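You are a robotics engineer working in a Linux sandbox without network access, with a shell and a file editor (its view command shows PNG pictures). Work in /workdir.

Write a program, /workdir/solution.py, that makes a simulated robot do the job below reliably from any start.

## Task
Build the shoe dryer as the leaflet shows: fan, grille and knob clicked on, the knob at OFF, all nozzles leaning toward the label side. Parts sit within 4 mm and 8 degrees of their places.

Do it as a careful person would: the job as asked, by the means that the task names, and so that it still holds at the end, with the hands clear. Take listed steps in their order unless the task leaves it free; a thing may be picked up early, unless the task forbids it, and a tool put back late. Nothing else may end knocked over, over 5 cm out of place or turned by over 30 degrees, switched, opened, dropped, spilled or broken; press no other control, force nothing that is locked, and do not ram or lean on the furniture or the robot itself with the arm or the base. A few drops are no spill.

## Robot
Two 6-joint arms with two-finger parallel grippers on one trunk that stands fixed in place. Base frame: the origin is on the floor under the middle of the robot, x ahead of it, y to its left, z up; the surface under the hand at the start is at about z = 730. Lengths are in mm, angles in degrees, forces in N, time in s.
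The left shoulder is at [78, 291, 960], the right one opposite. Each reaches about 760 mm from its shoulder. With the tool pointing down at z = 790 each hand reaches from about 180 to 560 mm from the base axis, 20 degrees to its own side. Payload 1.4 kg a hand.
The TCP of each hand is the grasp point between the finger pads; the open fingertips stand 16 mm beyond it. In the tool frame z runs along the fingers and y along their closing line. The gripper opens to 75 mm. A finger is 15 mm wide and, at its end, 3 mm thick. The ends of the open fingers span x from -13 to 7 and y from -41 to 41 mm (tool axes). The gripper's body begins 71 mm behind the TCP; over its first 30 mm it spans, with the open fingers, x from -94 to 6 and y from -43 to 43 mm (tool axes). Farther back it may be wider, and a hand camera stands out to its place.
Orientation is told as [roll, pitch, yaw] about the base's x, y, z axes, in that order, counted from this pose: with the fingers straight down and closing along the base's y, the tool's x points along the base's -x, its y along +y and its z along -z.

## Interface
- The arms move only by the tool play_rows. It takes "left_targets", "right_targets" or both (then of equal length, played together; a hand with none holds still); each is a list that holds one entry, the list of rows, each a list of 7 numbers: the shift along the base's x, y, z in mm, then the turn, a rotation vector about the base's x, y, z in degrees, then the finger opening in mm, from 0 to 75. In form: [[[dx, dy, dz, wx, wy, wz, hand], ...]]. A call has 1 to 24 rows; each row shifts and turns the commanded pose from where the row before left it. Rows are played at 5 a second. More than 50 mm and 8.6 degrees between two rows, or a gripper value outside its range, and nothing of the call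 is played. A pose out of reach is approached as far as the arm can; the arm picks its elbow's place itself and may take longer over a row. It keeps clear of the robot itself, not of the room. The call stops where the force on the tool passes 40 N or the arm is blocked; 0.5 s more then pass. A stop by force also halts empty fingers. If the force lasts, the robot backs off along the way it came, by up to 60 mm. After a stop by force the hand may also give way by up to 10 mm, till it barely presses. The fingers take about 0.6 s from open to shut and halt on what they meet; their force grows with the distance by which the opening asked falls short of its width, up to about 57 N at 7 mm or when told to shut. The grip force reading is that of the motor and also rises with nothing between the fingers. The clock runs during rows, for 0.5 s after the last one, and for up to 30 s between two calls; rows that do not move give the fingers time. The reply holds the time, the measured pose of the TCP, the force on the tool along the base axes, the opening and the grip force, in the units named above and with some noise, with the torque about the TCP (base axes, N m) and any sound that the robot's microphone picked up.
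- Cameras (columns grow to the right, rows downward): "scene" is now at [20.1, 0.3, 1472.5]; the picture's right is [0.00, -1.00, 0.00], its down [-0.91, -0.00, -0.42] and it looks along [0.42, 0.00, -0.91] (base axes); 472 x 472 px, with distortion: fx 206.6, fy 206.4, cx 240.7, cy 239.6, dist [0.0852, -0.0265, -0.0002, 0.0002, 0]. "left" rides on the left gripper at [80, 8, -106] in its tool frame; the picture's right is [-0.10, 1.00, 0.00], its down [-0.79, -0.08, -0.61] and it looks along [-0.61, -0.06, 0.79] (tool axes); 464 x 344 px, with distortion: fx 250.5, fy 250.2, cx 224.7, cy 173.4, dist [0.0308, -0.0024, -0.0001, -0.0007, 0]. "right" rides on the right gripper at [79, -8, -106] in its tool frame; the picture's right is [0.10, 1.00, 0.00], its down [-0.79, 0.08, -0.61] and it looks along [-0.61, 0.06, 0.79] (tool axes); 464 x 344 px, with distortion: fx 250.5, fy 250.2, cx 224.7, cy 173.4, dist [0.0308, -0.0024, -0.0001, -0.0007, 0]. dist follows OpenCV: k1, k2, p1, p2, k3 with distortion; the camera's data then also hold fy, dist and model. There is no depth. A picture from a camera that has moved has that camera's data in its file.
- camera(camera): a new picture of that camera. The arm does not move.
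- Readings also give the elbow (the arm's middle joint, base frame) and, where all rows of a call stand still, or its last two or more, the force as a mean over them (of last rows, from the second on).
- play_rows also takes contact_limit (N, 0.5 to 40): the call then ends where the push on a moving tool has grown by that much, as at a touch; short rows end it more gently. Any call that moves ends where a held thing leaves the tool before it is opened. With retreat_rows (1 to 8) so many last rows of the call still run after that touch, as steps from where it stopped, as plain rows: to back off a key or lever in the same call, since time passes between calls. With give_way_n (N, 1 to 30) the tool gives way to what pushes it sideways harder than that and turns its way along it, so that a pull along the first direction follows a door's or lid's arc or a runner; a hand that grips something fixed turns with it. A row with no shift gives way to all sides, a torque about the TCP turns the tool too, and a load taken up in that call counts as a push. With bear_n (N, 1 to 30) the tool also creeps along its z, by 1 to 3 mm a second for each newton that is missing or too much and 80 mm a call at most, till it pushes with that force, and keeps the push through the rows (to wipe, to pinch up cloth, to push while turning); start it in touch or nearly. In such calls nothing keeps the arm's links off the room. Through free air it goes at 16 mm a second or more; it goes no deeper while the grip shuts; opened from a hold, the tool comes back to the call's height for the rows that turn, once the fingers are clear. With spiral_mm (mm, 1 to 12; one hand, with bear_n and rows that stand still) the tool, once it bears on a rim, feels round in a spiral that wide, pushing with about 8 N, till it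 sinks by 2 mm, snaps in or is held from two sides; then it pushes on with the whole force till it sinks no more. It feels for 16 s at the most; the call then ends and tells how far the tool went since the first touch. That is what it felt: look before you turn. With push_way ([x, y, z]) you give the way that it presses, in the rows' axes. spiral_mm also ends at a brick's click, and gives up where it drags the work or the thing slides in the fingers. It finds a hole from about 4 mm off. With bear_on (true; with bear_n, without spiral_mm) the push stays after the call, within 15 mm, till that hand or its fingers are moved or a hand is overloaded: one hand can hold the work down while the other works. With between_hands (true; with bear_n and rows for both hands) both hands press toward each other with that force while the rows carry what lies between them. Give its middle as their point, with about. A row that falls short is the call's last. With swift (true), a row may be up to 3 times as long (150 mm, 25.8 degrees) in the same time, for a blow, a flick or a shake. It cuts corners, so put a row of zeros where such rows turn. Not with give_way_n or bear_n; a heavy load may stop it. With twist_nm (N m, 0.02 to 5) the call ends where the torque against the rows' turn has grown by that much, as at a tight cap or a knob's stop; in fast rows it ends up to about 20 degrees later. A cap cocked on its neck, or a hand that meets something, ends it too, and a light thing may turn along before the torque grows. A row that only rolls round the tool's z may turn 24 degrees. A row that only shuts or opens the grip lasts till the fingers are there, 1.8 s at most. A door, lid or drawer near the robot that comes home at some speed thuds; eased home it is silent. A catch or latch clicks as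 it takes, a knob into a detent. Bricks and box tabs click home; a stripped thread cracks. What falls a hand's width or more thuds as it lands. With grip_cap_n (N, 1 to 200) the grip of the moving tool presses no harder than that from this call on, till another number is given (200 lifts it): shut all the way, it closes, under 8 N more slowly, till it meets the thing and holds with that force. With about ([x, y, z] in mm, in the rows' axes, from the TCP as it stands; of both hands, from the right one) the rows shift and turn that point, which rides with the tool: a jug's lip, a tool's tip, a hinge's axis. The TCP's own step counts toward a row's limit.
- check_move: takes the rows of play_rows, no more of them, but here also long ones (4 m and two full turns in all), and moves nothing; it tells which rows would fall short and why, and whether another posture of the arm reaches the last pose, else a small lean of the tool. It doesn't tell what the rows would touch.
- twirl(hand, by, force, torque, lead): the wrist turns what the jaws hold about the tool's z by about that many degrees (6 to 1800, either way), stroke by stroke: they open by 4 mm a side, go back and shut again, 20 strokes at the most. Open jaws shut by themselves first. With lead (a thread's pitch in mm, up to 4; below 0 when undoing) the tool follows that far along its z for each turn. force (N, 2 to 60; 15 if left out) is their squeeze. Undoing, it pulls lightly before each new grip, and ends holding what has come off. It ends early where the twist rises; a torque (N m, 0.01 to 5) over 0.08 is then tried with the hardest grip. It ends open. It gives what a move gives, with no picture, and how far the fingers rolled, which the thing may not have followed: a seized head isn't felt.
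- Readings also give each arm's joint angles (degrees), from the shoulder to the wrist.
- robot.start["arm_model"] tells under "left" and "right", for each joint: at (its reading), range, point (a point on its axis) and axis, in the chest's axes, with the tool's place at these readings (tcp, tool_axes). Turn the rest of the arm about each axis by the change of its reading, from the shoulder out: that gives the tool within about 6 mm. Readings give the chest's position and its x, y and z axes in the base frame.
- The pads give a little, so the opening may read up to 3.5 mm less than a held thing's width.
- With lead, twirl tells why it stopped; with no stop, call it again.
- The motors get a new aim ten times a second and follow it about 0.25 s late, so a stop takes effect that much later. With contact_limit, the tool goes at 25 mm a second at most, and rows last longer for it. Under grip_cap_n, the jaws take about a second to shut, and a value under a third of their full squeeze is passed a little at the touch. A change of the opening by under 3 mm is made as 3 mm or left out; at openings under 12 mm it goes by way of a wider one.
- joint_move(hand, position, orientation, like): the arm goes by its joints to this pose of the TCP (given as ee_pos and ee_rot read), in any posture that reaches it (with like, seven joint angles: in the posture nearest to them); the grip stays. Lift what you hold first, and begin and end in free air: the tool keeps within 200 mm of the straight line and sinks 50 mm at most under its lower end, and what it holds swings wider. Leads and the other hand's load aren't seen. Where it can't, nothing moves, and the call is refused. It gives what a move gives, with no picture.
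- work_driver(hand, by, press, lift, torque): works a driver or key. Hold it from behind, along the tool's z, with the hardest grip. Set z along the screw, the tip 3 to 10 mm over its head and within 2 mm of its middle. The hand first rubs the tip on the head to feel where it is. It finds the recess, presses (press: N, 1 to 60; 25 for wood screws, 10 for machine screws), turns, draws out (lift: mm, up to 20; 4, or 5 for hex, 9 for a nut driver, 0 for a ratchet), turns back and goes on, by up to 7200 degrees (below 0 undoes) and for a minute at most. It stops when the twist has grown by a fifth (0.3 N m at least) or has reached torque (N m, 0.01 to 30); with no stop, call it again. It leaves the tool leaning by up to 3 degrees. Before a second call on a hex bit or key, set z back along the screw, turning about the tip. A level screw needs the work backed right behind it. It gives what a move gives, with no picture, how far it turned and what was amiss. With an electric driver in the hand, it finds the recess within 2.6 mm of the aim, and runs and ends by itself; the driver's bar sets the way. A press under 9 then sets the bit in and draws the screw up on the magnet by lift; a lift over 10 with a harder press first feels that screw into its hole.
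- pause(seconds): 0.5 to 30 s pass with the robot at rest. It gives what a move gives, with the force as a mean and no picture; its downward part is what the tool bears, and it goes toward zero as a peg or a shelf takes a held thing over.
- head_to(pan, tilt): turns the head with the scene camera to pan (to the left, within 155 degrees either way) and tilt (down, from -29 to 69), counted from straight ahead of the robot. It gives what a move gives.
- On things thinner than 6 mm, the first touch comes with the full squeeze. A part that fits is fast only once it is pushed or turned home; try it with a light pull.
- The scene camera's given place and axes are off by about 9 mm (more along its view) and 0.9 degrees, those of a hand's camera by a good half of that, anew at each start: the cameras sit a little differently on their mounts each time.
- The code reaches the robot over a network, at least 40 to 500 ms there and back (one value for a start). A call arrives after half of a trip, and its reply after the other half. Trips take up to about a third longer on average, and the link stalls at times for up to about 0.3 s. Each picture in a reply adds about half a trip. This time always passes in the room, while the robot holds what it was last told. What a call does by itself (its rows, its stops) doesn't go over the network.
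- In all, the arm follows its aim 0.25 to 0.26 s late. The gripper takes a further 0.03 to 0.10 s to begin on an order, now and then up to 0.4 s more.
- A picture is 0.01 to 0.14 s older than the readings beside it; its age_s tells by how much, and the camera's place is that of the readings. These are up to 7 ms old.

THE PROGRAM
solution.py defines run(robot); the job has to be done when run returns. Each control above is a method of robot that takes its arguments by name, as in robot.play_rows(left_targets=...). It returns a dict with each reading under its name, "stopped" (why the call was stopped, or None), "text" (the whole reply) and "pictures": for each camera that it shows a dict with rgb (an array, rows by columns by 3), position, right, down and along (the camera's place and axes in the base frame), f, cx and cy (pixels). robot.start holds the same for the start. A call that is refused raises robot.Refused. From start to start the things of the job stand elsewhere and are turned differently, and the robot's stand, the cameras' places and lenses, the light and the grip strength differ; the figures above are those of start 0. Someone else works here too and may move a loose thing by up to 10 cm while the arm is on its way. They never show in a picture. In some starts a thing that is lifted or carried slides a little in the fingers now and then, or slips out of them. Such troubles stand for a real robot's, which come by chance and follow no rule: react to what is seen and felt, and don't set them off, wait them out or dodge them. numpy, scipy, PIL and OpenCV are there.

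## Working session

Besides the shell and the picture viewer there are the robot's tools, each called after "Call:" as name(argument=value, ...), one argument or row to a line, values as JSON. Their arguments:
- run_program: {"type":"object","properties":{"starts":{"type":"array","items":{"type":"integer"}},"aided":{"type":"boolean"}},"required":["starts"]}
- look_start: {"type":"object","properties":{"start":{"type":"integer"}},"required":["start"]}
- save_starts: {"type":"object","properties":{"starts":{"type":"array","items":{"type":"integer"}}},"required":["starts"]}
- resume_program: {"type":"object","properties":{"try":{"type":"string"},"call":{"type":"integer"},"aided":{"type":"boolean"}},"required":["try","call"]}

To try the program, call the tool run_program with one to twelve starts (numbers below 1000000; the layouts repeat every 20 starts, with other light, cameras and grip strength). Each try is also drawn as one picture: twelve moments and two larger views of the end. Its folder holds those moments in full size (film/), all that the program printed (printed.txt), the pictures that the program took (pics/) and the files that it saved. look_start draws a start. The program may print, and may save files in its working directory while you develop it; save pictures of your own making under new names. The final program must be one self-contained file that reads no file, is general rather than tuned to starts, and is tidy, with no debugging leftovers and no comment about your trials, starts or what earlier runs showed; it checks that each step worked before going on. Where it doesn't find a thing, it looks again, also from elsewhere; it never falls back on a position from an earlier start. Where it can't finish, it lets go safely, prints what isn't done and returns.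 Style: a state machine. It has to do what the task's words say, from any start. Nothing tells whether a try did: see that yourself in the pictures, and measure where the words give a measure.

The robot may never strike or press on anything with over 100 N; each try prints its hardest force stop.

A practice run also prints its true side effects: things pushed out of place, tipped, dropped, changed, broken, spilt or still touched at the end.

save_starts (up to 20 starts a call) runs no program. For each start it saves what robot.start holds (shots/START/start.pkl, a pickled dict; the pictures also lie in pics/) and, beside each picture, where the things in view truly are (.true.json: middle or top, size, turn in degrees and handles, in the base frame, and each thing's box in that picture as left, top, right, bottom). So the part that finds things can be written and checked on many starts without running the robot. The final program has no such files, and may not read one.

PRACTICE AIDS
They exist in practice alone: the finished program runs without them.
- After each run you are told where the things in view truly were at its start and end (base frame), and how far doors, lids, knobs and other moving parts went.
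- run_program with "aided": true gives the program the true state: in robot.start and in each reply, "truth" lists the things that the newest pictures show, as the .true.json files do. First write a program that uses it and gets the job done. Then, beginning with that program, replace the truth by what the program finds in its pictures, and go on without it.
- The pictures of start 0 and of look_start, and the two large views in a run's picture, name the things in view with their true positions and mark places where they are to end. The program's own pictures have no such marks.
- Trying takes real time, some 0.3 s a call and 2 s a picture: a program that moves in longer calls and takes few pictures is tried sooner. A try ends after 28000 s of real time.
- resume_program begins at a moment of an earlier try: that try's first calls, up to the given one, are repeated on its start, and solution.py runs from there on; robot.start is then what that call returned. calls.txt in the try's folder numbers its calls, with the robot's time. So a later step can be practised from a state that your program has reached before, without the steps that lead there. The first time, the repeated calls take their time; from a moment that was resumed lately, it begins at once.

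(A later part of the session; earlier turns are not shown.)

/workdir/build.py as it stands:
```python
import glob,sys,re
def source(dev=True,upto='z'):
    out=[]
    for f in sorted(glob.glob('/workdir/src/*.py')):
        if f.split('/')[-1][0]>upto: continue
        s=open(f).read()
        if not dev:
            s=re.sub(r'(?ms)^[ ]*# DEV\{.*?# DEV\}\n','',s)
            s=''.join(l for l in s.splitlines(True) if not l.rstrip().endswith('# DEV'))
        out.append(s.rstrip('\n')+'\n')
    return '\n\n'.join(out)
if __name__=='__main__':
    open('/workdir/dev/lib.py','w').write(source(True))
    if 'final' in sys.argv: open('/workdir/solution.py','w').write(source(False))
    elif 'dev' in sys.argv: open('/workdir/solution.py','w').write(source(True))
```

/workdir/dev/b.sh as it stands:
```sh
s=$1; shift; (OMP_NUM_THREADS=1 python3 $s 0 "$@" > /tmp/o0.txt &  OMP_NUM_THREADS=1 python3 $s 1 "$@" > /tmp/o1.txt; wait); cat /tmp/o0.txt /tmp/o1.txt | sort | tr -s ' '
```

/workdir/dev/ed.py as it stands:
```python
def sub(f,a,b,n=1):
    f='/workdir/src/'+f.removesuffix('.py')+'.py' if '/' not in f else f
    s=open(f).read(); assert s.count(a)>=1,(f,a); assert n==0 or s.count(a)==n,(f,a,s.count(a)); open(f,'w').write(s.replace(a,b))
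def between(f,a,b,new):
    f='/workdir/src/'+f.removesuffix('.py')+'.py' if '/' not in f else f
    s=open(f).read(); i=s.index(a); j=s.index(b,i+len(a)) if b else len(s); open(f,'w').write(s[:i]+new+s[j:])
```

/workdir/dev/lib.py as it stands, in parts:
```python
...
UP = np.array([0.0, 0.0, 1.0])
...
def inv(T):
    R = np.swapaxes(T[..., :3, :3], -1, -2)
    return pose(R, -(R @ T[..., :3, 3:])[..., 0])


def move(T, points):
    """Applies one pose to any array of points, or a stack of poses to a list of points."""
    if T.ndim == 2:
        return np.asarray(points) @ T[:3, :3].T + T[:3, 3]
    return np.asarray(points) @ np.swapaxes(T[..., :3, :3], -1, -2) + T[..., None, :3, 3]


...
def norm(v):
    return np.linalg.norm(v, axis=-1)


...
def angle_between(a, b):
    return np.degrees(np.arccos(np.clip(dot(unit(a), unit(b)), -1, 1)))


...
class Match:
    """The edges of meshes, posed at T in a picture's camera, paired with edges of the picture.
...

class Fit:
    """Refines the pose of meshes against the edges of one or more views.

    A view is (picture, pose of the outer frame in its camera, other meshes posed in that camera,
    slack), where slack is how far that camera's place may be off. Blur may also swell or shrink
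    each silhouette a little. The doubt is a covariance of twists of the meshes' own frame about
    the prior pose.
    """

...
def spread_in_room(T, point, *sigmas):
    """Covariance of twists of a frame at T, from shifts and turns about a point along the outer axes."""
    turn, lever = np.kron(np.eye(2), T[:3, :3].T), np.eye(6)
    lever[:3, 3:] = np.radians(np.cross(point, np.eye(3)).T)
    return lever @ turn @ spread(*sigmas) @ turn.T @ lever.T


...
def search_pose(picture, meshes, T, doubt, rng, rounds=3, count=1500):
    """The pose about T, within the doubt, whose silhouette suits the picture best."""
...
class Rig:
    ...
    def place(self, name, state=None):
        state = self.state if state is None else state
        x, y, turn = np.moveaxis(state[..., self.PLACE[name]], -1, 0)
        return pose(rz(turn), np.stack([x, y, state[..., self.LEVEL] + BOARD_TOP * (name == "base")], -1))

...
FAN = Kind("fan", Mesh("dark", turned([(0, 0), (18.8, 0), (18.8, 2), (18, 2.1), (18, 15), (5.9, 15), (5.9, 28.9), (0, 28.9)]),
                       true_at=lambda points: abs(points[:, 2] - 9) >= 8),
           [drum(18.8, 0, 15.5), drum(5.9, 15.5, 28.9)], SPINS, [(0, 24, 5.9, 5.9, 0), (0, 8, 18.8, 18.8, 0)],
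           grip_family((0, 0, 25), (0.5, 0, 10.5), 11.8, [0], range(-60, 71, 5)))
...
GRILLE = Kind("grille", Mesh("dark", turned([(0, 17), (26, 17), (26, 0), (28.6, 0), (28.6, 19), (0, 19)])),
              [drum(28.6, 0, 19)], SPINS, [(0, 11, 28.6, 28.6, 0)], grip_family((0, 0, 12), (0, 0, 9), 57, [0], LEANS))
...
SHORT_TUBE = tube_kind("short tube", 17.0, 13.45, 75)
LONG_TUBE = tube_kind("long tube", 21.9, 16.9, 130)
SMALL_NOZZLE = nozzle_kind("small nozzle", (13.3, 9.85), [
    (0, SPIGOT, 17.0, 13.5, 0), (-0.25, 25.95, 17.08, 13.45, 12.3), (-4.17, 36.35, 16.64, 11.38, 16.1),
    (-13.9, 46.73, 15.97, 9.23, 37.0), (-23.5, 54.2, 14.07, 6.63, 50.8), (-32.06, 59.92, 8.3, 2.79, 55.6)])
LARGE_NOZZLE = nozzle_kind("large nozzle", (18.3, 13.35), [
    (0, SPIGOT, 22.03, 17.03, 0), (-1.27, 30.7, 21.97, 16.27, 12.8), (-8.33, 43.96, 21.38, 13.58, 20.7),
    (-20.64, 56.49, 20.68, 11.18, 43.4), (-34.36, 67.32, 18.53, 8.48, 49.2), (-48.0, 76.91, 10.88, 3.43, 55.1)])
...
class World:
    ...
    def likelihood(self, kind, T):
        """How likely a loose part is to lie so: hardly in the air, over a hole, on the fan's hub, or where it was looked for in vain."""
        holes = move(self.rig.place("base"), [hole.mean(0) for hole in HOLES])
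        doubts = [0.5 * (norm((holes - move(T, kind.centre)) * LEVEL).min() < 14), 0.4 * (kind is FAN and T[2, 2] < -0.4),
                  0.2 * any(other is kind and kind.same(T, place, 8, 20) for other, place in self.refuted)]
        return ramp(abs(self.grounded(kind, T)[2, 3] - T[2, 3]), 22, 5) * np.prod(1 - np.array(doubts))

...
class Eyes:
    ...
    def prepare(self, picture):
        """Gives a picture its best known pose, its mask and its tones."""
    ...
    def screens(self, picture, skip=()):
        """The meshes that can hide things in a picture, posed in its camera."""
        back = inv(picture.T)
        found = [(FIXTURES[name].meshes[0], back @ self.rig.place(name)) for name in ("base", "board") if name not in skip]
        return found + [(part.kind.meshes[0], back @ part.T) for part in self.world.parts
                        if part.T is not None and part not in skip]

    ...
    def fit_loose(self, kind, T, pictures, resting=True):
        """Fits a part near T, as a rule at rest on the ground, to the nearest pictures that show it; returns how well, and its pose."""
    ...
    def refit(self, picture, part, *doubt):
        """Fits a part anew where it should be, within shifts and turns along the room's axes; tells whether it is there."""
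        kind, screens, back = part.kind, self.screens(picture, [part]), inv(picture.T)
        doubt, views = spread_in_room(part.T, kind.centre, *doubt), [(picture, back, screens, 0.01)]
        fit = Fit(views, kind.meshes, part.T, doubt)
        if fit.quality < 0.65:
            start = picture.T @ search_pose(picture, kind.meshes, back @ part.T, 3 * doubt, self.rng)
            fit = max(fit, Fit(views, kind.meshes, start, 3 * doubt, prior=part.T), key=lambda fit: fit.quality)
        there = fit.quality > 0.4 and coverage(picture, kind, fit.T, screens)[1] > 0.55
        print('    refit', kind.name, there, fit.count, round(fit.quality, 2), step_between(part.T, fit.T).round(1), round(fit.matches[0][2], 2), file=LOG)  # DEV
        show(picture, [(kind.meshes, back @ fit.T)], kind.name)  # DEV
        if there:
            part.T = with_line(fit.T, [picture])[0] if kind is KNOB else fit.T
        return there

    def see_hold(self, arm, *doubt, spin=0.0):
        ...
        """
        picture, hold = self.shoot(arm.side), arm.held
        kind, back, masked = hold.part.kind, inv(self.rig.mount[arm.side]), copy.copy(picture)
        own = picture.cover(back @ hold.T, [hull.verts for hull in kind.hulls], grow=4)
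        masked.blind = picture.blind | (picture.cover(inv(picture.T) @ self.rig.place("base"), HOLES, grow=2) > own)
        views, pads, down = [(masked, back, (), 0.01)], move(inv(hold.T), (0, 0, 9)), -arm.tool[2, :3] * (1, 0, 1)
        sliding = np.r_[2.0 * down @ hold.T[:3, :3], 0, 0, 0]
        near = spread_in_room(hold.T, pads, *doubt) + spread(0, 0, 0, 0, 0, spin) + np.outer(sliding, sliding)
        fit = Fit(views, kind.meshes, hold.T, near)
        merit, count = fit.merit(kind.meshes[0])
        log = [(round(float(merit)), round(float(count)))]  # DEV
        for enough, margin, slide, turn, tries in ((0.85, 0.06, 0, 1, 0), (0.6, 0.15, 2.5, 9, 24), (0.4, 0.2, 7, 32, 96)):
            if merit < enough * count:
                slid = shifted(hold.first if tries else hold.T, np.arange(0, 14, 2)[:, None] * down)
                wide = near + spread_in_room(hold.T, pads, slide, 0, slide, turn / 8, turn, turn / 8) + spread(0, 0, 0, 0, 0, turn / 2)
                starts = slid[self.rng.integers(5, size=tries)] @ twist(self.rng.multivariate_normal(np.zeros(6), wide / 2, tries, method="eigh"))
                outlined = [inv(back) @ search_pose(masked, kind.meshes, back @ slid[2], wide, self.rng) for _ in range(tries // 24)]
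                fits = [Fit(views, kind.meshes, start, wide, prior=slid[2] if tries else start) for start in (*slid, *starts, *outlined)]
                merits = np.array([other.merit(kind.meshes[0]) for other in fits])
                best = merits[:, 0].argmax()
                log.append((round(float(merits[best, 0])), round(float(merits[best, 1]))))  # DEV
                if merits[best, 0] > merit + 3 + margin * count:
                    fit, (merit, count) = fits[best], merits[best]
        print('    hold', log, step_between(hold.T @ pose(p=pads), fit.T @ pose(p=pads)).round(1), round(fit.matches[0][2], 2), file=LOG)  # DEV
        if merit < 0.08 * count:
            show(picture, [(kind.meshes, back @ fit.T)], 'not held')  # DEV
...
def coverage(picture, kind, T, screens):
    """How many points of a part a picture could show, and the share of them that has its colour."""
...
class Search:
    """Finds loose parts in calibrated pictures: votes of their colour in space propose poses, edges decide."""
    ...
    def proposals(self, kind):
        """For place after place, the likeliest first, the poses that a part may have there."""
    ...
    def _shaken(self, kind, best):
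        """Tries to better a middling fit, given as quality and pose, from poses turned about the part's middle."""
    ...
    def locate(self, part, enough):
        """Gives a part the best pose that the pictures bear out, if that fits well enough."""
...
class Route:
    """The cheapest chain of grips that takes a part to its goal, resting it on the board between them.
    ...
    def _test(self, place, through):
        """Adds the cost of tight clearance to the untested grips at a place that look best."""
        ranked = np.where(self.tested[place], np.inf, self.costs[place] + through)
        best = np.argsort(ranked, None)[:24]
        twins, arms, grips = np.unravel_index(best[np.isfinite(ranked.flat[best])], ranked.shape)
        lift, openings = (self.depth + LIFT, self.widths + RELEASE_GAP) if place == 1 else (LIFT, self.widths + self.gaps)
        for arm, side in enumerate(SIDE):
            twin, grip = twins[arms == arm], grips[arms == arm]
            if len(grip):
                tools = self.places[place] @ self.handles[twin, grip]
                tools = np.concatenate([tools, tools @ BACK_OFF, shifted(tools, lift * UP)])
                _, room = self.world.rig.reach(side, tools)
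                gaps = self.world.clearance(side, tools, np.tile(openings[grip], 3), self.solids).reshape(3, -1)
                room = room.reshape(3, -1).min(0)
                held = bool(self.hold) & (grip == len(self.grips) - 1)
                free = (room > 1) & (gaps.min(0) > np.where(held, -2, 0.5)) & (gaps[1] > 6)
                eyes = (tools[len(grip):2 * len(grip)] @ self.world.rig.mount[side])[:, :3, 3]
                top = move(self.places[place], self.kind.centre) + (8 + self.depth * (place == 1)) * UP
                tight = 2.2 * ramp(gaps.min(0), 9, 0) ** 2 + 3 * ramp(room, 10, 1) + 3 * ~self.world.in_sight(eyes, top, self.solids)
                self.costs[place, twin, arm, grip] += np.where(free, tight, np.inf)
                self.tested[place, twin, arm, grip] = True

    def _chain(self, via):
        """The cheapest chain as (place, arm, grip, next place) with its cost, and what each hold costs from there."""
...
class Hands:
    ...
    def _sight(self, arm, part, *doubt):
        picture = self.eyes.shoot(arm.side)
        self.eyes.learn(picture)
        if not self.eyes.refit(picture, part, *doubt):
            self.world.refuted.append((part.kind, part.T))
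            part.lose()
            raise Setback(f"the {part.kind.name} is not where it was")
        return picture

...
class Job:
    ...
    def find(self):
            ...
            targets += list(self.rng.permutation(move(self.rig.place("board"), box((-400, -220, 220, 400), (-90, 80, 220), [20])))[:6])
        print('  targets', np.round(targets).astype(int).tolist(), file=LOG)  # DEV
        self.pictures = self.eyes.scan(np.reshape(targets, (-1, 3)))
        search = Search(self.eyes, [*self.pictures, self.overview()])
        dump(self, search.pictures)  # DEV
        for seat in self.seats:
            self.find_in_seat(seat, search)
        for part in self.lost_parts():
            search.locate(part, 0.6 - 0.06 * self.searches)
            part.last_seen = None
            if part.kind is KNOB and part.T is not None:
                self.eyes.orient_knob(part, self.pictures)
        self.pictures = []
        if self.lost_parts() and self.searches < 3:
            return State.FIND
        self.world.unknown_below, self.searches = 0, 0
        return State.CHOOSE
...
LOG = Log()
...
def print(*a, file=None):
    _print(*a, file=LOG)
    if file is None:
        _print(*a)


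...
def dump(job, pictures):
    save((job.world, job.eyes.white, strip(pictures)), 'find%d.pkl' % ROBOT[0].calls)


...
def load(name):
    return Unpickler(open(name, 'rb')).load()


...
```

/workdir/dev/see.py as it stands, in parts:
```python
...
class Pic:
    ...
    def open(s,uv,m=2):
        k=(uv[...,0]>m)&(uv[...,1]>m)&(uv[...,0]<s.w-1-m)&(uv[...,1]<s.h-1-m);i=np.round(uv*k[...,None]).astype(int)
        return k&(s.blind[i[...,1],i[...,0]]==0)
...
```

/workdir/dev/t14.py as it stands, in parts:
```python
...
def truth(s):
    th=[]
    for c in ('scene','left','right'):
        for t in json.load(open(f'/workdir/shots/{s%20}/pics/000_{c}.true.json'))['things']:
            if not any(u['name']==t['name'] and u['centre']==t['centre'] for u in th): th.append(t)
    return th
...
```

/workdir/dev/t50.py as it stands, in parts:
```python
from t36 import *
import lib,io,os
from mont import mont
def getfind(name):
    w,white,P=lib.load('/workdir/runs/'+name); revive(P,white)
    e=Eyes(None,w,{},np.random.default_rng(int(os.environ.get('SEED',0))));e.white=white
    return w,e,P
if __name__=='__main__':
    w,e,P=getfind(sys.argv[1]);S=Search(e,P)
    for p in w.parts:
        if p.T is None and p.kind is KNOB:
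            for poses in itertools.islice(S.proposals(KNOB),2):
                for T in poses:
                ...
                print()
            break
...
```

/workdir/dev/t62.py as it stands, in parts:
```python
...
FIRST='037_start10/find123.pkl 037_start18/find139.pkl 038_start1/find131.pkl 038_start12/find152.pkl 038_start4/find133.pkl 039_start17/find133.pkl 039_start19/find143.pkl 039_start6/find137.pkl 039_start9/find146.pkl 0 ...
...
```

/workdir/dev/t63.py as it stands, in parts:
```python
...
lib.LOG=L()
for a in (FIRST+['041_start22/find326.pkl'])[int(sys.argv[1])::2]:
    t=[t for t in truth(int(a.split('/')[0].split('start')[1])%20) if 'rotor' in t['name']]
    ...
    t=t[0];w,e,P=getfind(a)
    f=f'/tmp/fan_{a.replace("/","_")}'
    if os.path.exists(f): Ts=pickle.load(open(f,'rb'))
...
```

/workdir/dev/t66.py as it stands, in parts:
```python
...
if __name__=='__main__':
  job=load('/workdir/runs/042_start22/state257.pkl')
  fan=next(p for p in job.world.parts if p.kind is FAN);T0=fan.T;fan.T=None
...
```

View /workdir/v/a.png

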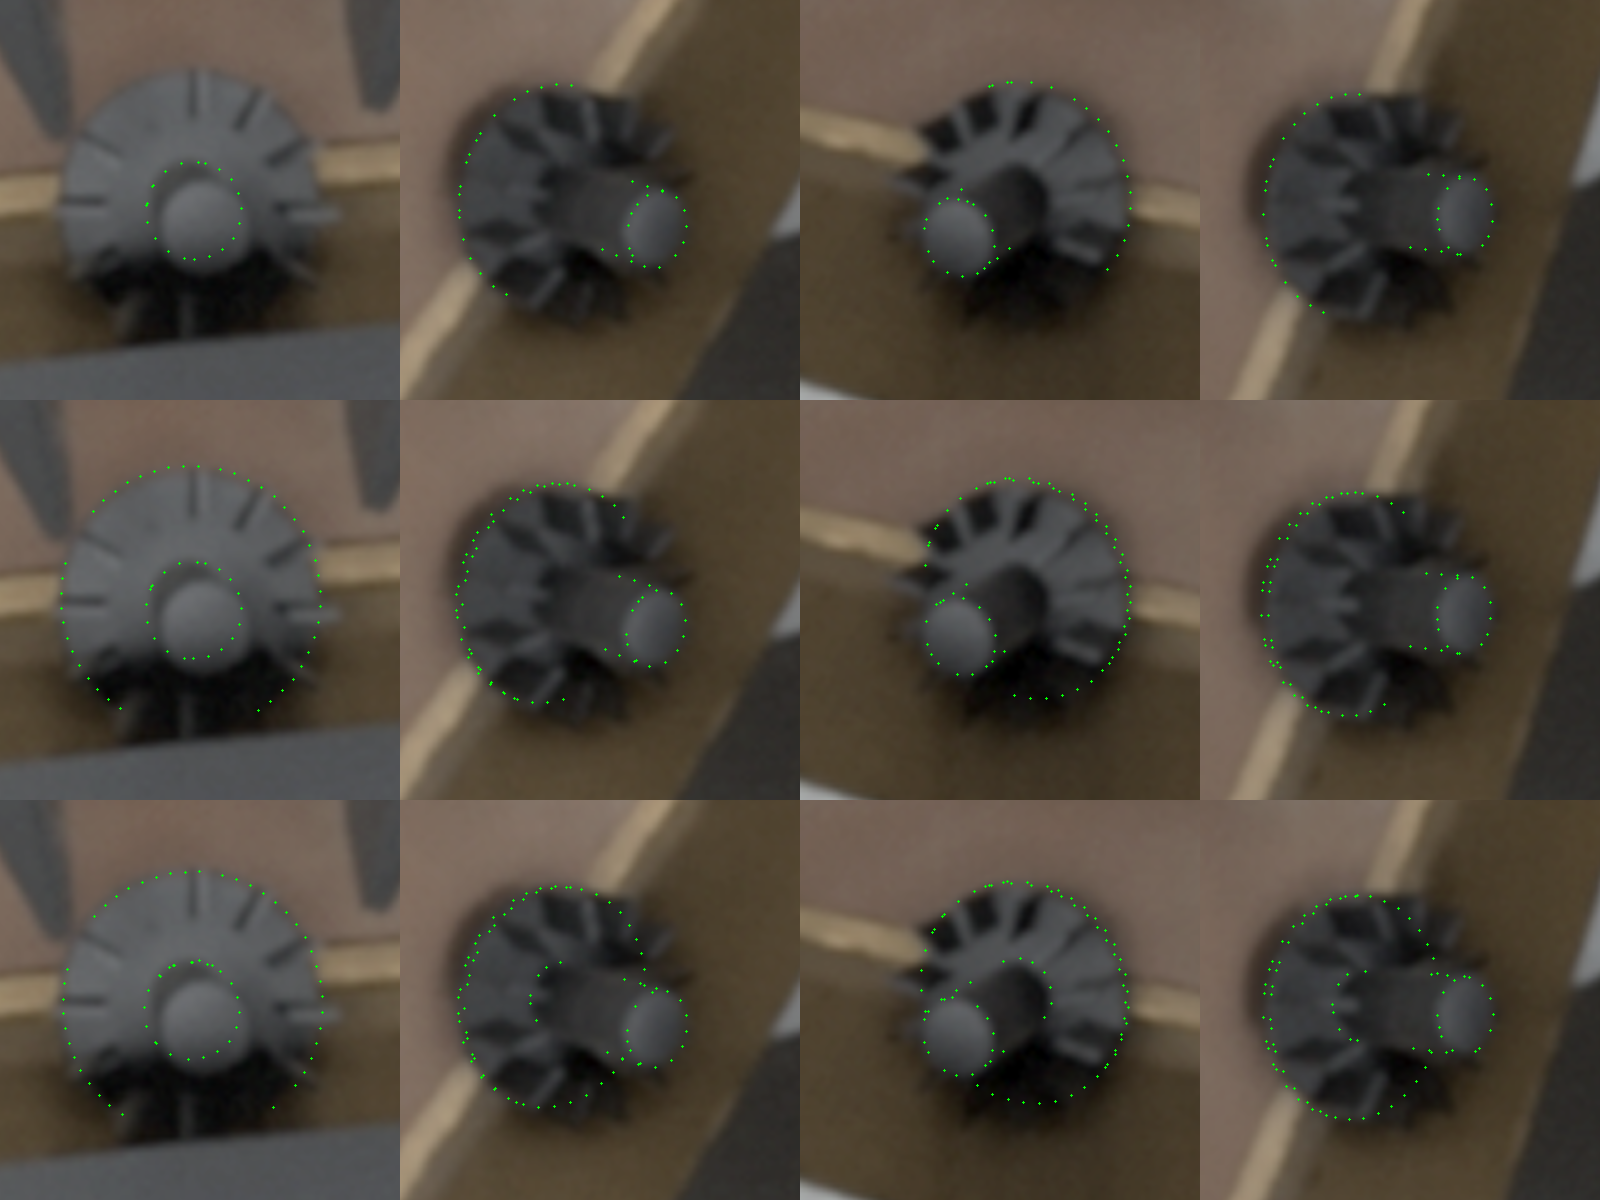

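```bash
cd /workdir/dev; sed -n 1,12p t62.py | cut -c1-260; cat > t67.py <<'E'
from t62 import *
import os
extra=['041_start22/find326.pkl']+['042_start22/'+os.path.basename(f) for f in sorted(glob.glob('/workdir/runs/042_start22/find*.pkl'))[:5]]+['042_start33/'+os.path.basename(sorted(glob.glob('/workdir/runs/042_start33/find1*.pkl'))[0])]
for a in (FIRST+extra)[int(sys.argv[1])::2]:
    t=[t for t in truth(int(a.split('/')[0].split('start')[1])%20) if 'rotor' in t['name']]
    if not t: continue
    t=t[0];w,e,P=getfind(a)
    for p in P: e.prepare(p)
    f=f'/tmp/fan_{a.replace("/","_")}'
    if os.path.exists(f): Ts=pickle.load(open(f,'rb'))
    else:
        S=Search(e,P)
        for p in w.parts:
            if p.T is None and p.kind in (LONG_TUBE,SHORT_TUBE,GRILLE): S.locate(p,.52)
        Ts=[p.T for p in w.parts];pickle.dump(Ts,open(f,'wb'))
    for p,T in zip(w.parts,Ts): p.T=T
    S=Search(e,P);out=[];k=FAN
    for poses in itertools.islice(S.proposals(k),4):
        q,T=S._shaken(k,max([(0,None),*[e.fit_loose(k,T,P) for T in poses]],key=lambda f:f[0]))
        if T is None: continue
        views=[(p,inv(p.T),e.screens(p),.8) for p in sorted(P,key=lambda p:norm(p.T[:3,3]-T[:3,3])) if coverage(p,k,T,e.screens(p))[0]>.45][:5]
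        g=Fit(views,k.meshes,T,spread_in_room(T,k.centre,3,3,2,6,6,6))
        share=np.mean([coverage(p,k,g.T,s)[1] for p,_,s,_ in views]) if views else 0
        d=norm(move(T,k.centre)-t['centre'])
        out.append(f"{'*' if d<12 else ''}{q:.2f}/{g.quality*w.likelihood(k,g.T):.2f}({share:.1f})"+(f"[{angle_between(T[:3,2],UP):.0f},{angle_between(g.T[:3,2],UP):.0f},{t['tilt']:.0f}]" if d<12 else ''))
    print(a,*out)
E
time sh b.sh t67.py
```

```text
from t50 import *
import pickle
FIRST='037_start10/find123.pkl 037_start18/find139.pkl 038_start1/find131.pkl 038_start12/find152.pkl 038_start4/find133.pkl 039_start17/find133.pkl 039_start19/find143.pkl 039_start6/find137.pkl 039_start9/find146.pkl 041_start20/find151.pkl 041_start21/find1
if __name__=='__main__':
  rows=[];F0=Eyes.fit_loose;made=[];I0=Fit.__init__
  def init(s,*a,**k): I0(s,*a,**k);made.append(s)
  Fit.__init__=init
  def fl(s,kind,T,pictures,resting=True):
    made.clear();q,U=F0(s,kind,T,pictures,resting)
    if made:
        f=next(f for f in made if f.T is U);m,c=f.merit(kind.meshes[0]);cen=move(U,kind.centre)
        t=min([t for t in th if KN[t['name']] is kind],key=lambda t:norm(t['centre']-cen));tilt=angle_between(U[:3,2],UP);d=abs(tilt-t['tilt'])Traceback (most recent call last):
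  File "/workdir/dev/t67.py", line 3, in <module>
    extra=['041_start22/find326.pkl']+['042_start22/'+os.path.basename(f) for f in sorted(glob.glob('/workdir/runs/042_start22/find*.pkl'))[:5]]+['042_start33/'+os.path.basename(sorted(glob.glob('/workdir/runs/042_start33/find1*.pkl'))[0])]
                                                                                          ^^^^
NameError: name 'glob' is not defined. Did you forget to import 'glob'?
Traceback (most recent call last):
  File "/workdir/dev/t67.py", line 3, in <module>
    extra=['041_start22/find326.pkl']+['042_start22/'+os.path.basename(f) for f in sorted(glob.glob('/workdir/runs/042_start22/find*.pkl'))[:5]]+['042_start33/'+os.path.basename(sorted(glob.glob('/workdir/runs/042_start33/find1*.pkl'))[0])]
                                                                                          ^^^^
NameError: name 'glob' is not defined. Did you forget to import 'glob'?

real	0m1.717s
user	0m2.974s
sys	0m0.299s
```

```bash
cd /workdir/dev; sed -i 's/^import os/import os,glob/' t67.py; time sh b.sh t67.py
```

```text
037_start10/find123.pkl *0.72/0.76(1.0)[0,1,0] 0.14/0.22(0.6) 0.22/0.19(0.8) 0.27/0.21(0.9)
037_start18/find139.pkl 0.14/0.12(1.0) *0.76/0.73(0.9)[0,2,0] 0.14/0.18(0.7) 0.24/0.24(0.8)
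038_start1/find131.pkl *0.66/0.79(0.9)[0,1,0] 0.12/0.08(1.0) 0.15/0.19(0.7) 0.10/0.49(1.0)
038_start12/find152.pkl *0.73/0.73(1.0)[0,2,0] 0.14/0.10(0.9) 0.14/0.10(0.9) 0.10/0.05(1.0)
038_start4/find133.pkl *0.74/0.77(0.9)[0,1,0] 0.15/0.11(1.0) 0.17/0.26(0.7) 0.11/0.31(1.0)
039_start17/find133.pkl *0.70/0.60(0.9)[26,23,23] 0.12/0.05(0.9) 0.14/0.07(1.0) 0.17/0.10(0.8)
039_start19/find143.pkl *0.80/0.72(1.0)[0,1,0] 0.20/0.10(0.9) 0.24/0.46(1.0) 0.17/0.23(0.7)
039_start6/find137.pkl *0.65/0.67(0.9)[0,2,0] 0.13/0.10(1.0) 0.21/0.14(0.9) 0.18/0.15(1.0)
039_start9/find146.pkl *0.70/0.71(0.9)[0,2,0] 0.24/0.31(0.7) 0.13/0.12(1.0) 0.26/0.10(0.7)
041_start20/find151.pkl *0.75/0.84(0.9)[0,1,0] 0.22/0.17(0.9) 0.14/0.20(0.6) 0.19/0.25(0.9)
041_start21/find127.pkl *0.73/0.79(0.9)[0,2,0] 0.10/0.20(0.6) 0.15/0.45(1.0) 0.14/0.38(1.0)
041_start22/find139.pkl *0.46/0.44(1.0)[28,28,29] 0.13/0.30(0.7) 0.09/0.16(0.8) 0.35/0.28(0.7)
041_start22/find224.pkl *0.43/0.31(1.0)[12,11,29] 0.27/0.23(0.8) 0.23/0.19(0.7)
041_start22/find259.pkl *0.43/0.39(1.0)[20,19,29] 0.22/0.75(1.0) 0.12/0.18(0.7)
041_start22/find326.pkl *0.55/0.42(1.0)[23,23,29] 0.17/0.10(0.8)
041_start23/find127.pkl *0.77/0.81(0.9)[1,1,0] 0.18/0.14(1.0) 0.22/0.20(0.7) 0.29/0.47(1.0)
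041_start25/find136.pkl *0.63/0.64(1.0)[0,1,0] 0.14/0.14(1.0) 0.21/0.15(0.8) 0.10/0.20(1.0)
041_start27/find135.pkl *0.70/0.70(0.8)[0,2,0] 0.15/0.14(0.9) 0.12/0.17(0.6) 0.07/0.06(0.8)
042_start22/find138.pkl *0.46/0.46(1.0)[26,26,29] 0.12/0.16(0.9) 0.12/0.20(0.7) 0.08/0.18(0.9)
042_start22/find195.pkl *0.41/0.34(1.0)[25,22,29] 0.18/0.39(0.9) 0.15/0.12(0.9) 0.24/0.16(0.9)
042_start22/find257.pkl *0.40/0.38(0.9)[27,28,29] *0.37/0.38(0.9)[14,14,29]
042_start22/find295.pkl *0.29/0.38(1.0)[24,27,29] 0.18/0.71(1.0)
042_start22/find358.pkl *0.42/0.25(0.9)[14,16,29] 0.20/0.71(1.0) 0.04/0.24(0.9) 0.16/0.67(0.9)
042_start33/find138.pkl *0.69/0.77(1.0)[0,1,0] 0.11/0.15(0.9) 0.11/0.17(0.6) 0.21/0.46(0.9)
real	2m19.780s
user	4m25.322s
sys	0m8.836s
```

```bash
cd /workdir/dev; cat > /tmp/e1.py <<'E'
from ed import *
sub('d_vision','''class Fit:''','''def scant(picture, meshes, T):
    """Whether so few true edges of meshes show that the sketched ones must help."""
    return Match(picture, meshes, T, 2).rim.sum() < 20


class Fit:''')
between('i_eyes','''        """Fits a part anew where it should be''','''        print('    refit',''','''        """Fits a part anew where it should be, within shifts and turns along the room's axes.

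        Tells whether it is there; None means that the picture does not show the place.
        """
        kind, screens, back = part.kind, self.screens(picture, [part]), inv(picture.T)
        if coverage(picture, kind, part.T, screens)[0] < 0.15:
            print('    refit hidden', kind.name, file=LOG)  # DEV
            return None
        doubt, views = spread_in_room(part.T, kind.centre, *doubt), [(picture, back, screens, 0.01)]
        rough = scant(picture, kind.meshes, back @ part.T)
        fit = Fit(views, kind.meshes, part.T, doubt, rough=rough)
        if fit.quality < 0.65:
            start = picture.T @ search_pose(picture, kind.meshes, back @ part.T, 3 * doubt, self.rng)
            fit = max(fit, Fit(views, kind.meshes, start, 3 * doubt, prior=part.T, rough=rough), key=lambda fit: fit.quality)
        there = bool(fit.quality > (0.27 if kind is FAN else 0.4) and coverage(picture, kind, fit.T, screens)[1] > 0.55)
''')
sub('i_eyes','''        fit = Fit(views, kind.meshes, hold.T, near)
''','''        fit_from = functools.partial(Fit, views, kind.meshes, rough=scant(masked, kind.meshes, back @ hold.T))
        fit = fit_from(hold.T, near)
''')
sub('i_eyes','fits = [Fit(views, kind.meshes, start, wide,','fits = [fit_from(start, wide,')
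sub('k_hands','if not self.eyes.refit(picture, part, *doubt):','if self.eyes.refit(picture, part, *doubt) is False:')
sub('l_job','0.6 - 0.06 * self.searches','0.64 - 0.1 * self.searches')
sub('j_plan','+ 3 * ~self.world.in_sight','+ 5 * ~self.world.in_sight')
E
PYTHONPATH=. python3 /tmp/e1.py; cd ..; python3 build.py; cd dev; cat t48.py; grep -n "nozzle\|^[0-9]* [A-Z]" ../runs/042_start30/log.txt | tail -40 | cut -c1-200 | head -24
```

```text
from t36 import *
import lib,collections
def why(w,p,goal,depth):
    r=Route(w,p,goal,depth,None,(),True)
    print('  ',p.kind.name,p.centre.round(),'up',p.T[2,:3].round(2),'z',p.T[:3,2].round(2),'goal',goal[:3,3].round(),len(r.grips))
    if r.leg: print('   ok',round(r.leg.cost,1),r.chain);return
    sp=p.kind.spare_grips()
    for place,name in ((0,'src'),(1,'goal')):
        P=r.places[place];print('    ',name,'spare',len(r._spare_grips(P).tools),'finite',np.isfinite(r.costs[place]).sum(),'tested',(np.isfinite(r.costs[place])&r.tested[place]).sum())
        for side in SIDE:
            T=P@sp.tools;ok=np.flatnonzero((w.rig.reach(side,T)[1]>3)&(T[:,2,2]<.1))[:1500]
            if not len(ok): continue
            g=p.kind.usable(sp.only(ok));T=P@g.tools
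            if not len(T): print('       ',side,len(ok),'none usable');continue
            gaps=np.array([w.clearance(side,t,g.widths+10,r.solids) for t in (T,T@BACK_OFF)]);m=np.minimum(gaps[0],gaps[1]-5.5)
            print('       ',side,len(ok),'usable',len(T),'free',(m>.5).sum())
            for i in np.argsort(-m)[:2]:
                tools=np.array([T[i],T[i]@BACK_OFF]);op=g.widths[i]+10
                own=[(round(float(w.clearance(side,tools,op,[s]).min()),1),s[0] if isinstance(s[0],str) else s[0].kind.name) for s in r.solids];fl=round(float(w.clearance(side,tools,op,[]).min()),1)
                print('          ',round(m[i],1),T[i,:3,2].round(2),T[i,:3,1].round(2),gaps[:,i].round(1),'lift room',w.rig.reach(side,shifted(T[i],(25+depth*place)*UP))[1].round(),'floor',fl,[o for o in sorted(set(own)) if o[0]<min(fl,6)][:2])
if __name__=='__main__':
  for a in sys.argv[1:]:
    if '/' in a:
        job=lib.load('/workdir/runs/'+a);w=job.world;B=job.rig.place('base');seat=next(s for s in job.seats if s.part is None)
        for p in w.parts:
            if p.kind is seat.kind and p.fitted is None: why(w,p,B@seat.T,seat.depth) if p.T is not None else print('lost')
        continue
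    a,kind=a.split(':');w=fake(int(a));B=w.rig.place('base');print('layout',a)
    for step in leaflet_steps():
        for seat in step:
            c=[p for p in w.parts if p.kind is seat.kind and p.fitted is None]
            if not c: continue
            p=min(c,key=lambda p:abs(p.centre[1]-(B@seat.T)[1,3]))
            if kind in p.kind.name: why(w,p,B@seat.T,seat.depth)
            p.T=B@seat.T;p.fitted=seat.T
841:    refit small nozzle True 74 0.82 [-0.5  1.3 -1.2 -0.3  0.5  0.5] -0.21
842:    shot 066 small nozzle
843:   seated small nozzle [-0.2  1.2 -0.9] [-0.2 -0.   0.7]
844:868 CHOOSE 1212.9
845:   large nozzle [(9.4, [('left', [447.0, 327.0, 740.0], 10), ('left', [330.0, 112.0, 741.0], 10), ('left', [330.0, 112.0, 741.0], 40), ('left', [532.0, 26.0, 901.0], 40)])]
846:871 PICK 1217.6
847:    refit large nozzle True 104 0.98 [-0.7 -0.6  0.1  0.5  0.7  0. ] 0.1
848:    shot 067 large nozzle
855:    refit large nozzle True 98 0.87 [-0.1  0.3  0.1  0.1  0.   0.4] 0.0
856:    shot 068 large nozzle
865:889 CARRY 1238.1
867:889 PUT_DOWN 1238.1
897:    refit large nozzle True 107 0.95 [ 1.2  1.7 -0.4  0.3  0.4  1.1] -0.06
898:    shot 069 large nozzle
899:922 CHOOSE 1280.2
900:   large nozzle [(1.5, [('left', [332.0, 113.0, 740.0], 40), ('left', [532.0, 26.0, 900.0], 40)])]
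901:925 PICK 1285.1
902:    refit large nozzle True 109 0.72 [-0.4 -1.8 -1.1  0.2 -0.5 -0.1] -0.31
903:    shot 070 large nozzle
909:    refit large nozzle True 133 0.72 [ 0.4  0.2  0.3  0.3 -0.4 -0.6] -0.24
910:    shot 071 large nozzle
919:942 CARRY 1309.2
921:942 INSERT 1309.2
965:977 CHECK 1357.7
```

```bash
cd /workdir/dev; grep -n "large nozzle \[\|^[0-9]* CHOOSE" ../runs/042_start30/log.txt | tail -14 | cut -c1-160;  ls ../runs/042_start30/state*.pkl | sed 's/.*state//' | sort -n | tail -12 | tr '\n' ' '; python3 t48.py 042_start30/state978.pkl; cat ../src/c_fixtures.py | sed -n 55,124p; grep -n "def reach" -B2 -A22 ../src/e_rig.py; grep -n "JOINT_LOW\b" ../src/a_geometry.py | head -2
```

```text
749:793 CHOOSE 1124.1
844:868 CHOOSE 1212.9
845:   large nozzle [(9.4, [('left', [447.0, 327.0, 740.0], 10), ('left', [330.0, 112.0, 741.0], 10), ('left', [330.0, 112.0, 741.0], 40), ('left', [532.0, 26.0
899:922 CHOOSE 1280.2
900:   large nozzle [(1.5, [('left', [332.0, 113.0, 740.0], 40), ('left', [532.0, 26.0, 900.0], 40)])]
968:   seated large nozzle [-0.5  0.4 -1.2] [-0.9 -0.1 -0.8]
969:978 CHOOSE 1357.7
970:   large nozzle [None, None]
973:    large nozzle [0.9] [ 347. -538.  753.]
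974:996 CHOOSE 1395.5
975:   large nozzle [None, None]
978:    large nozzle [0.93] [ 346. -538.  753.]
979:1012 CHOOSE 1433.7
980:   large nozzle [None, None]
755.pkl 793.pkl 816.pkl 868.pkl 889.pkl 922.pkl 942.pkl 978.pkl 981.pkl 996.pkl 997.pkl 1012.pkl    large nozzle [ 346. -538.  754.] up [ 0.12 -0.78 -0.61] z [ 0.66 -0.43 -0.61] goal [532. -85. 900.] 422
     src spare 60 finite 73 tested 0
        right 1500 usable 1261 free 625
           19.6 [ 0.09 -0.07 -0.99] [ 0.51  0.86 -0.02] [19.6 56.5] lift room 53.0 floor 19.6 []
           19.6 [ 0.19 -0.12 -0.98] [ 0.52  0.85 -0.01] [19.6 50.6] lift room 55.0 floor 19.6 []
     goal spare 120 finite 251 tested 0
        left 1500 usable 720 free 475
           39.2 [ 0.92  0.01 -0.4 ] [-0.02  1.   -0.03] [39.2 51.7] lift room 34.0 floor 60.0 []
           37.7 [ 0.94  0.03 -0.34] [-0.06  1.   -0.08] [37.7 52.4] lift room 38.0 floor 60.0 []
        right 1500 usable 628 free 537
           41.5 [ 0.32  0.04 -0.95] [0.05 1.   0.05] [41.5 56. ] lift room -19.0 floor 60.0 []
           39.3 [ 0.46  0.07 -0.88] [0.12 0.98 0.14] [39.3 59.4] lift room 22.0 floor 60.0 []

def arm_beads(side, q):
    """Spheres that cover the arm from the shoulder to the wrist's motors."""
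    _, (shoulder, elbow, pitch, swing), outward = arm_chain(side, q)
    links = [(shoulder, elbow, 48, 6), (elbow, pitch, 56, 6), (pitch, pitch + 60 * outward, 42, 2),
             (swing + 45 * outward, swing + 80 * outward, 42, 2)]
    centres = np.concatenate([np.linspace(a, b, count, axis=-2) for a, b, _, count in links], -2)
    return centres, np.concatenate([np.full(count, radius) for _, _, radius, count in links])


TRUNK = Hull(box((-90, 162), (-437, 437), (788, 862)))
SHOULDERS = [Hull(np.vstack([oval(62, 62, z, *arm_root(side)[:2], count=12) for z in (860, 990)])) for side in SIDE]
# The robot keeps these corners of the fully opened gripper off its trunk, whatever the opening.
GUARDED = np.vstack([box((10, -95), (-64, 64), (-70, -52)), box((7, -7), (-41, 41), [16])])

# The base's frame lies in the middle of its underside; its label side is -y.
BASE_TOP = 60.0
LARGE_SOCKETS = [(-55.0, 45.0), (55.0, 45.0)]
SMALL_SOCKETS = [(-108.0, -40.0), (108.0, -40.0)]
SOCKET_DEPTH = 16.0
WELL = (-32.0, -38.0)
WELL_RIM = BASE_TOP + 4.8
KNOB_SHAFT = (44.0, -42.0)


def base_mesh():
    top = rounded(137.2, 82.2, 19.7, BASE_TOP)
    wall = [rounded(140, 85, 22.6, z) for z in (8.5, BASE_TOP - 3.2)]
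    floor = BASE_TOP - 20
    holes = [[oval(a - inset, b - inset, z, x, y) for inset, z in ((0, BASE_TOP), (0, floor), (2, floor), (2, floor - 0.1))]
             for a, b, places in ((22.2, 17.2, LARGE_SOCKETS), (17.2, 13.7, SMALL_SOCKETS)) for x, y in places]
    holes.append([oval(r, r, z, *WELL) for r, z in ((25.5, BASE_TOP), (25.5, WELL_RIM), (23, WELL_RIM), (23, 20))])
    shaft = [oval(3, 3, z, *KNOB_SHAFT, count=12) for z in (BASE_TOP, BASE_TOP + 10)]
    foot = solid([rounded(140, 85, 22.6, z) for z in (8.4, 8.5)])
    return Mesh("white", loft(wall + [top]), *map(loft, holes), solid(shaft), foot, plate(top, [h[0] for h in holes]))


# The board's frame lies in the middle of its underside, on the table.
BOARD_SIZE = np.array([420.0, 160.0])
BOARD_TOP = 10.0
BLOCK_TOP = 28.0
BLOCKS = [(side * x, -35.0, a, b) for side in (-1, 1) for x, a, b in ((230.0, 13.8, 10.3), (340.0, 18.9, 13.9))]


def blocks_mesh():
    patches = []
    for x, y, a, b in BLOCKS:
        wall = [rounded(31.8, 25.8, 3, z, x, y, 3) for z in (BOARD_TOP, BLOCK_TOP)]
        hole = [oval(a * k, b * k, z, x, y, 20) for k, z in ((1, BLOCK_TOP), (1, BOARD_TOP + 1), (0, BOARD_TOP + 1))]
        patches += [solid([wall[0], wall[0] + [0, 0, 0.01]]), loft(wall), loft(hole), plate(wall[1], hole[:1])]
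    return Mesh("wood", *patches)


class Fixture:
    """A thing that stays where it is: its meshes for fitting and its solids for keeping clear."""

    def __init__(self, meshes, pieces):
        self.meshes, self.hulls = meshes, [Hull(piece) for piece in pieces]


LEAFLET_SECTION = np.array([(0.0, 0.0), (134.0, 265.0), (193.0, 0.0)])
LEAFLET_CORNERS = np.array([[(x, y, z) for x, z in LEAFLET_SECTION] for y in (-210, 210)], float)
HOLES = [oval(26, 26, BASE_TOP + 2, *at) for at in (WELL, *LARGE_SOCKETS, *SMALL_SOCKETS)]
FIXTURES = {
    "base": Fixture([base_mesh()], [np.vstack([rounded(140, 85, 22.6, z) for z in (0, BASE_TOP)])]),
    "board": Fixture([blocks_mesh(), Mesh(None, solid([rounded(419.3, 159.3, 7, z) for z in (0, BOARD_TOP - 0.6)]))],
                     [box((-420, 420), (-160, 160), (-20, BOARD_TOP))]
                     + [box((x - 32, x + 32), (y - 26, y + 26), (0, BLOCK_TOP)) for x, y, _, _ in BLOCKS]),
    "leaflet": Fixture([Mesh("white", solid(list(LEAFLET_CORNERS)))], [LEAFLET_CORNERS.reshape(-1, 3)]),
}
90-        return q if rough else q - self._give(side, q - self._give(side, q, arm), arm)
91-
92:    def reach(self, side, T):
93-        """Rough joint readings for tool poses, and the degrees left to a limit, as read or truly."""
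94-        q = self.aim(side, T, rough=True)
95-        return q, np.minimum(joint_room(q), joint_room(q + self.state[self.ARM[side]][:6]))
96-
97-    def links(self, side, q):
98-        """Spheres round the arm's links at these joint readings."""
99-        arm = self.state[self.ARM[side]]
100-        centres, radii = arm_beads(side, q + arm[:6])
101-        return move(self._ends(side, arm)[0], centres), radii
102-
103-    def camera(self, picture, state=None):
104-        state = self.state if state is None else state
105-        if picture.camera == "scene":
106-            return picture.told @ twist(state[..., self.SCENE])
107-        return self.tool(picture.camera, picture.joints, state) @ self.mount[picture.camera]
108-
109-    def fit_mount(self, side, pictures, rng=None):
110-        """Finds where a hand's camera sits from the fingers in its pictures; with rng, from scratch."""
111-        opening = round(float(np.median([picture.opening for picture in pictures])), 1)
112-        fingers, bare = [finger_mesh(opening)], [copy.copy(picture) for picture in pictures]
113-        for picture in bare:
114-            picture.blind = np.zeros_like(picture.blind)
128:JOINT_LOW = np.array([-110.0, -60.0, 33.0, -88.0, -88.0, -118.0])
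175:    return np.minimum(q - JOINT_LOW, JOINT_HIGH - q).min(-1)
```

```bash
cd /workdir; ls runs/042_start30/ | grep -v "dbg_\|state\|find"; ls runs/042_start30/film | head -20; sed -n 95,180p src/a_geometry.py
```

```text
calls.txt
film
film.png
log.txt
pics
printed.txt
solution.py
00_0s.png
01_69s.png
02_156s.png
03_232s.png
04_435s.png
05_617s.png
06_807s.png
07_1055s.png
08_1285s.png
09_1373s.png
10_1409s.png
11_1439s.png


def unit(v):
    return v / (norm(v)[..., None] + 1e-12)


def dot(a, b):
    return np.einsum("...i,...i->...", a, b)


def angle_between(a, b):
    return np.degrees(np.arccos(np.clip(dot(unit(a), unit(b)), -1, 1)))


def turn_onto(a, b):
    """The shortest rotation that takes direction a to direction b."""
    return rotm(unit(np.cross(a + np.array([1e-6, 2e-6, 0]), b)) * angle_between(a, b))


def heading(v):
    return np.degrees(np.arctan2(v[..., 1], v[..., 0]))


# ---------------------------------------------------------------- arm kinematics
# Joints: heading, shoulder, elbow, wrist pitch, wrist swing, tool roll.

SIDE = {"left": 1.0, "right": -1.0}
OTHER = {"left": "right", "right": "left"}
TOOL_DOWN = np.diag([-1.0, 1.0, -1.0])
UPPER_ARM = np.array([0.0, 0.0, 264.0])
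FOREARM = np.array([245.0, 0.0, 60.0])
WRIST = np.array([0.0, 0.0, -74.0])
TOOL = np.array([44.0, 0.0, 166.3])
JOINT_LOW = np.array([-110.0, -60.0, 33.0, -88.0, -88.0, -118.0])
JOINT_HIGH = np.array([110.0, 118.0, 170.0, 88.0, 88.0, 118.0])


def arm_root(side):
    return np.array([60.0, 300.0 * SIDE[side], 960.0])


def arm_chain(side, q):
    """The tool's pose, the joints' places from shoulder to wrist, and the wrist swing's axis."""
    q = np.moveaxis(np.asarray(q, float), -1, 0)
    plane = rz(q[0])
    shoulder = arm_root(side) + 20 * plane[..., 0]
    elbow = shoulder + plane @ ry(q[1]) @ UPPER_ARM
    pitch = elbow + plane @ ry(q[1] + q[2] - 90) @ FOREARM
    link = plane @ ry(q[1] + q[2] + q[3] - 180)
    swing = pitch + link @ WRIST
    R = link @ rx(q[4]) @ rz(q[5]) @ TOOL_DOWN
    return pose(R, swing + R @ TOOL), (shoulder, elbow, pitch, swing), link[..., 0]


def forward(side, q):
    return arm_chain(side, q)[0]


def inverse(side, T):
    """Joint angles for tool poses; a pose out of reach gives a straight elbow."""
    R = T[..., :3, :3]
    swing = T[..., :3, 3] - R @ TOOL - arm_root(side)
    plane = heading(swing)
    local = rz(-plane) @ R @ TOOL_DOWN
    pitch = np.degrees(np.arctan2(local[..., 0, 2], local[..., 2, 2]))
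    drop = ry(pitch) @ WRIST
    out = np.hypot(swing[..., 0], swing[..., 1]) - 20 - drop[..., 0]
    up = swing[..., 2] - drop[..., 2]
    a, b = UPPER_ARM[2], norm(FOREARM)
    bend = np.arccos(np.clip((out ** 2 + up ** 2 - a * a - b * b) / (2 * a * b), -1, 1))
    shoulder = np.degrees(np.arctan2(out, up) - np.arctan2(b * np.sin(bend), a + b * np.cos(bend)))
    elbow = np.degrees(bend + np.arctan2(FOREARM[2], FOREARM[0]))
    side_tilt = np.degrees(np.arcsin(np.clip(-local[..., 1, 2], -1, 1)))
    roll = np.degrees(np.arctan2(local[..., 1, 0], local[..., 1, 1]))
    wrist = (pitch - shoulder - elbow) % 360 - 180
    return np.stack([plane, shoulder, elbow, wrist, side_tilt, roll], -1)


def joint_room(q):
    """Degrees left to the nearest joint limit."""
    return np.minimum(q - JOINT_LOW, JOINT_HIGH - q).min(-1)


def read_pose(reply, side):
    roll, pitch, yaw = reply[side + "_ee_rot"]
    return pose(rz(yaw) @ ry(pitch) @ rx(roll) @ TOOL_DOWN, reply[side + "_ee_pos"])
```

```bash
cd /workdir/dev; cat > t68.py <<'E'
from t36 import *
import lib
job=lib.load('/workdir/runs/042_start30/state978.pkl');w=job.world;B=job.rig.place('base');seat=next(s for s in job.seats if s.part is None)
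p=next(p for p in w.parts if p.kind is seat.kind and p.fitted is None)
for k in (LARGE_NOZZLE,SMALL_NOZZLE): print(k.rests[:,2,:3].round(2).tolist(),k.mass_centre)
r=Route(w,p,B@seat.T,seat.depth,None,(),True)
ups=r.places[:,2,:3].round(2);fin=np.isfinite(r.costs).any(1)
src=fin[0];goal=fin[1]
for u in np.unique(ups[2:],axis=0):
    i=2+np.flatnonzero((ups[2:]==u).all(1));f=fin[i]
    print(u,len(i),'grips',f.any((0,1)).sum(),'shared src',(f&src).any((1,2)).sum(),'shared goal',(f&goal).any((1,2)).sum(), 'tested',r.tested[i].any((1,2,3)).sum())
print(r._chain(r.costs.min(1))[:2])
E
python3 t68.py
```

```text
[[-0.0, -0.0, 1.0], [-0.0, -0.73, -0.69], [-0.0, 0.89, 0.46], [-0.99, 0.1, 0.0], [0.99, 0.1, 0.0], [-0.0, 0.82, -0.57]] [ 0.02 -9.82 37.59]
[[-0.0, -0.0, 1.0], [-0.0, 0.92, 0.4], [-0.0, -0.75, -0.66], [-0.99, 0.14, 0.0], [-0.0, 0.83, -0.56]] [ 0.05 -5.68 30.89]
[-0.99  0.1   0.  ] 211 grips 6 shared src 0 shared goal 0 tested 0
[-0.   -0.73 -0.69] 180 grips 75 shared src 141 shared goal 0 tested 0
[-0. -0.  1.] 253 grips 124 shared src 0 shared goal 196 tested 0
[-0.    0.82 -0.57] 288 grips 68 shared src 0 shared goal 0 tested 0
[-0.    0.89  0.46] 193 grips 99 shared src 0 shared goal 0 tested 0
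[0.99 0.1  0.  ] 201 grips 29 shared src 0 shared goal 188 tested 0
([], np.float64(inf))
```

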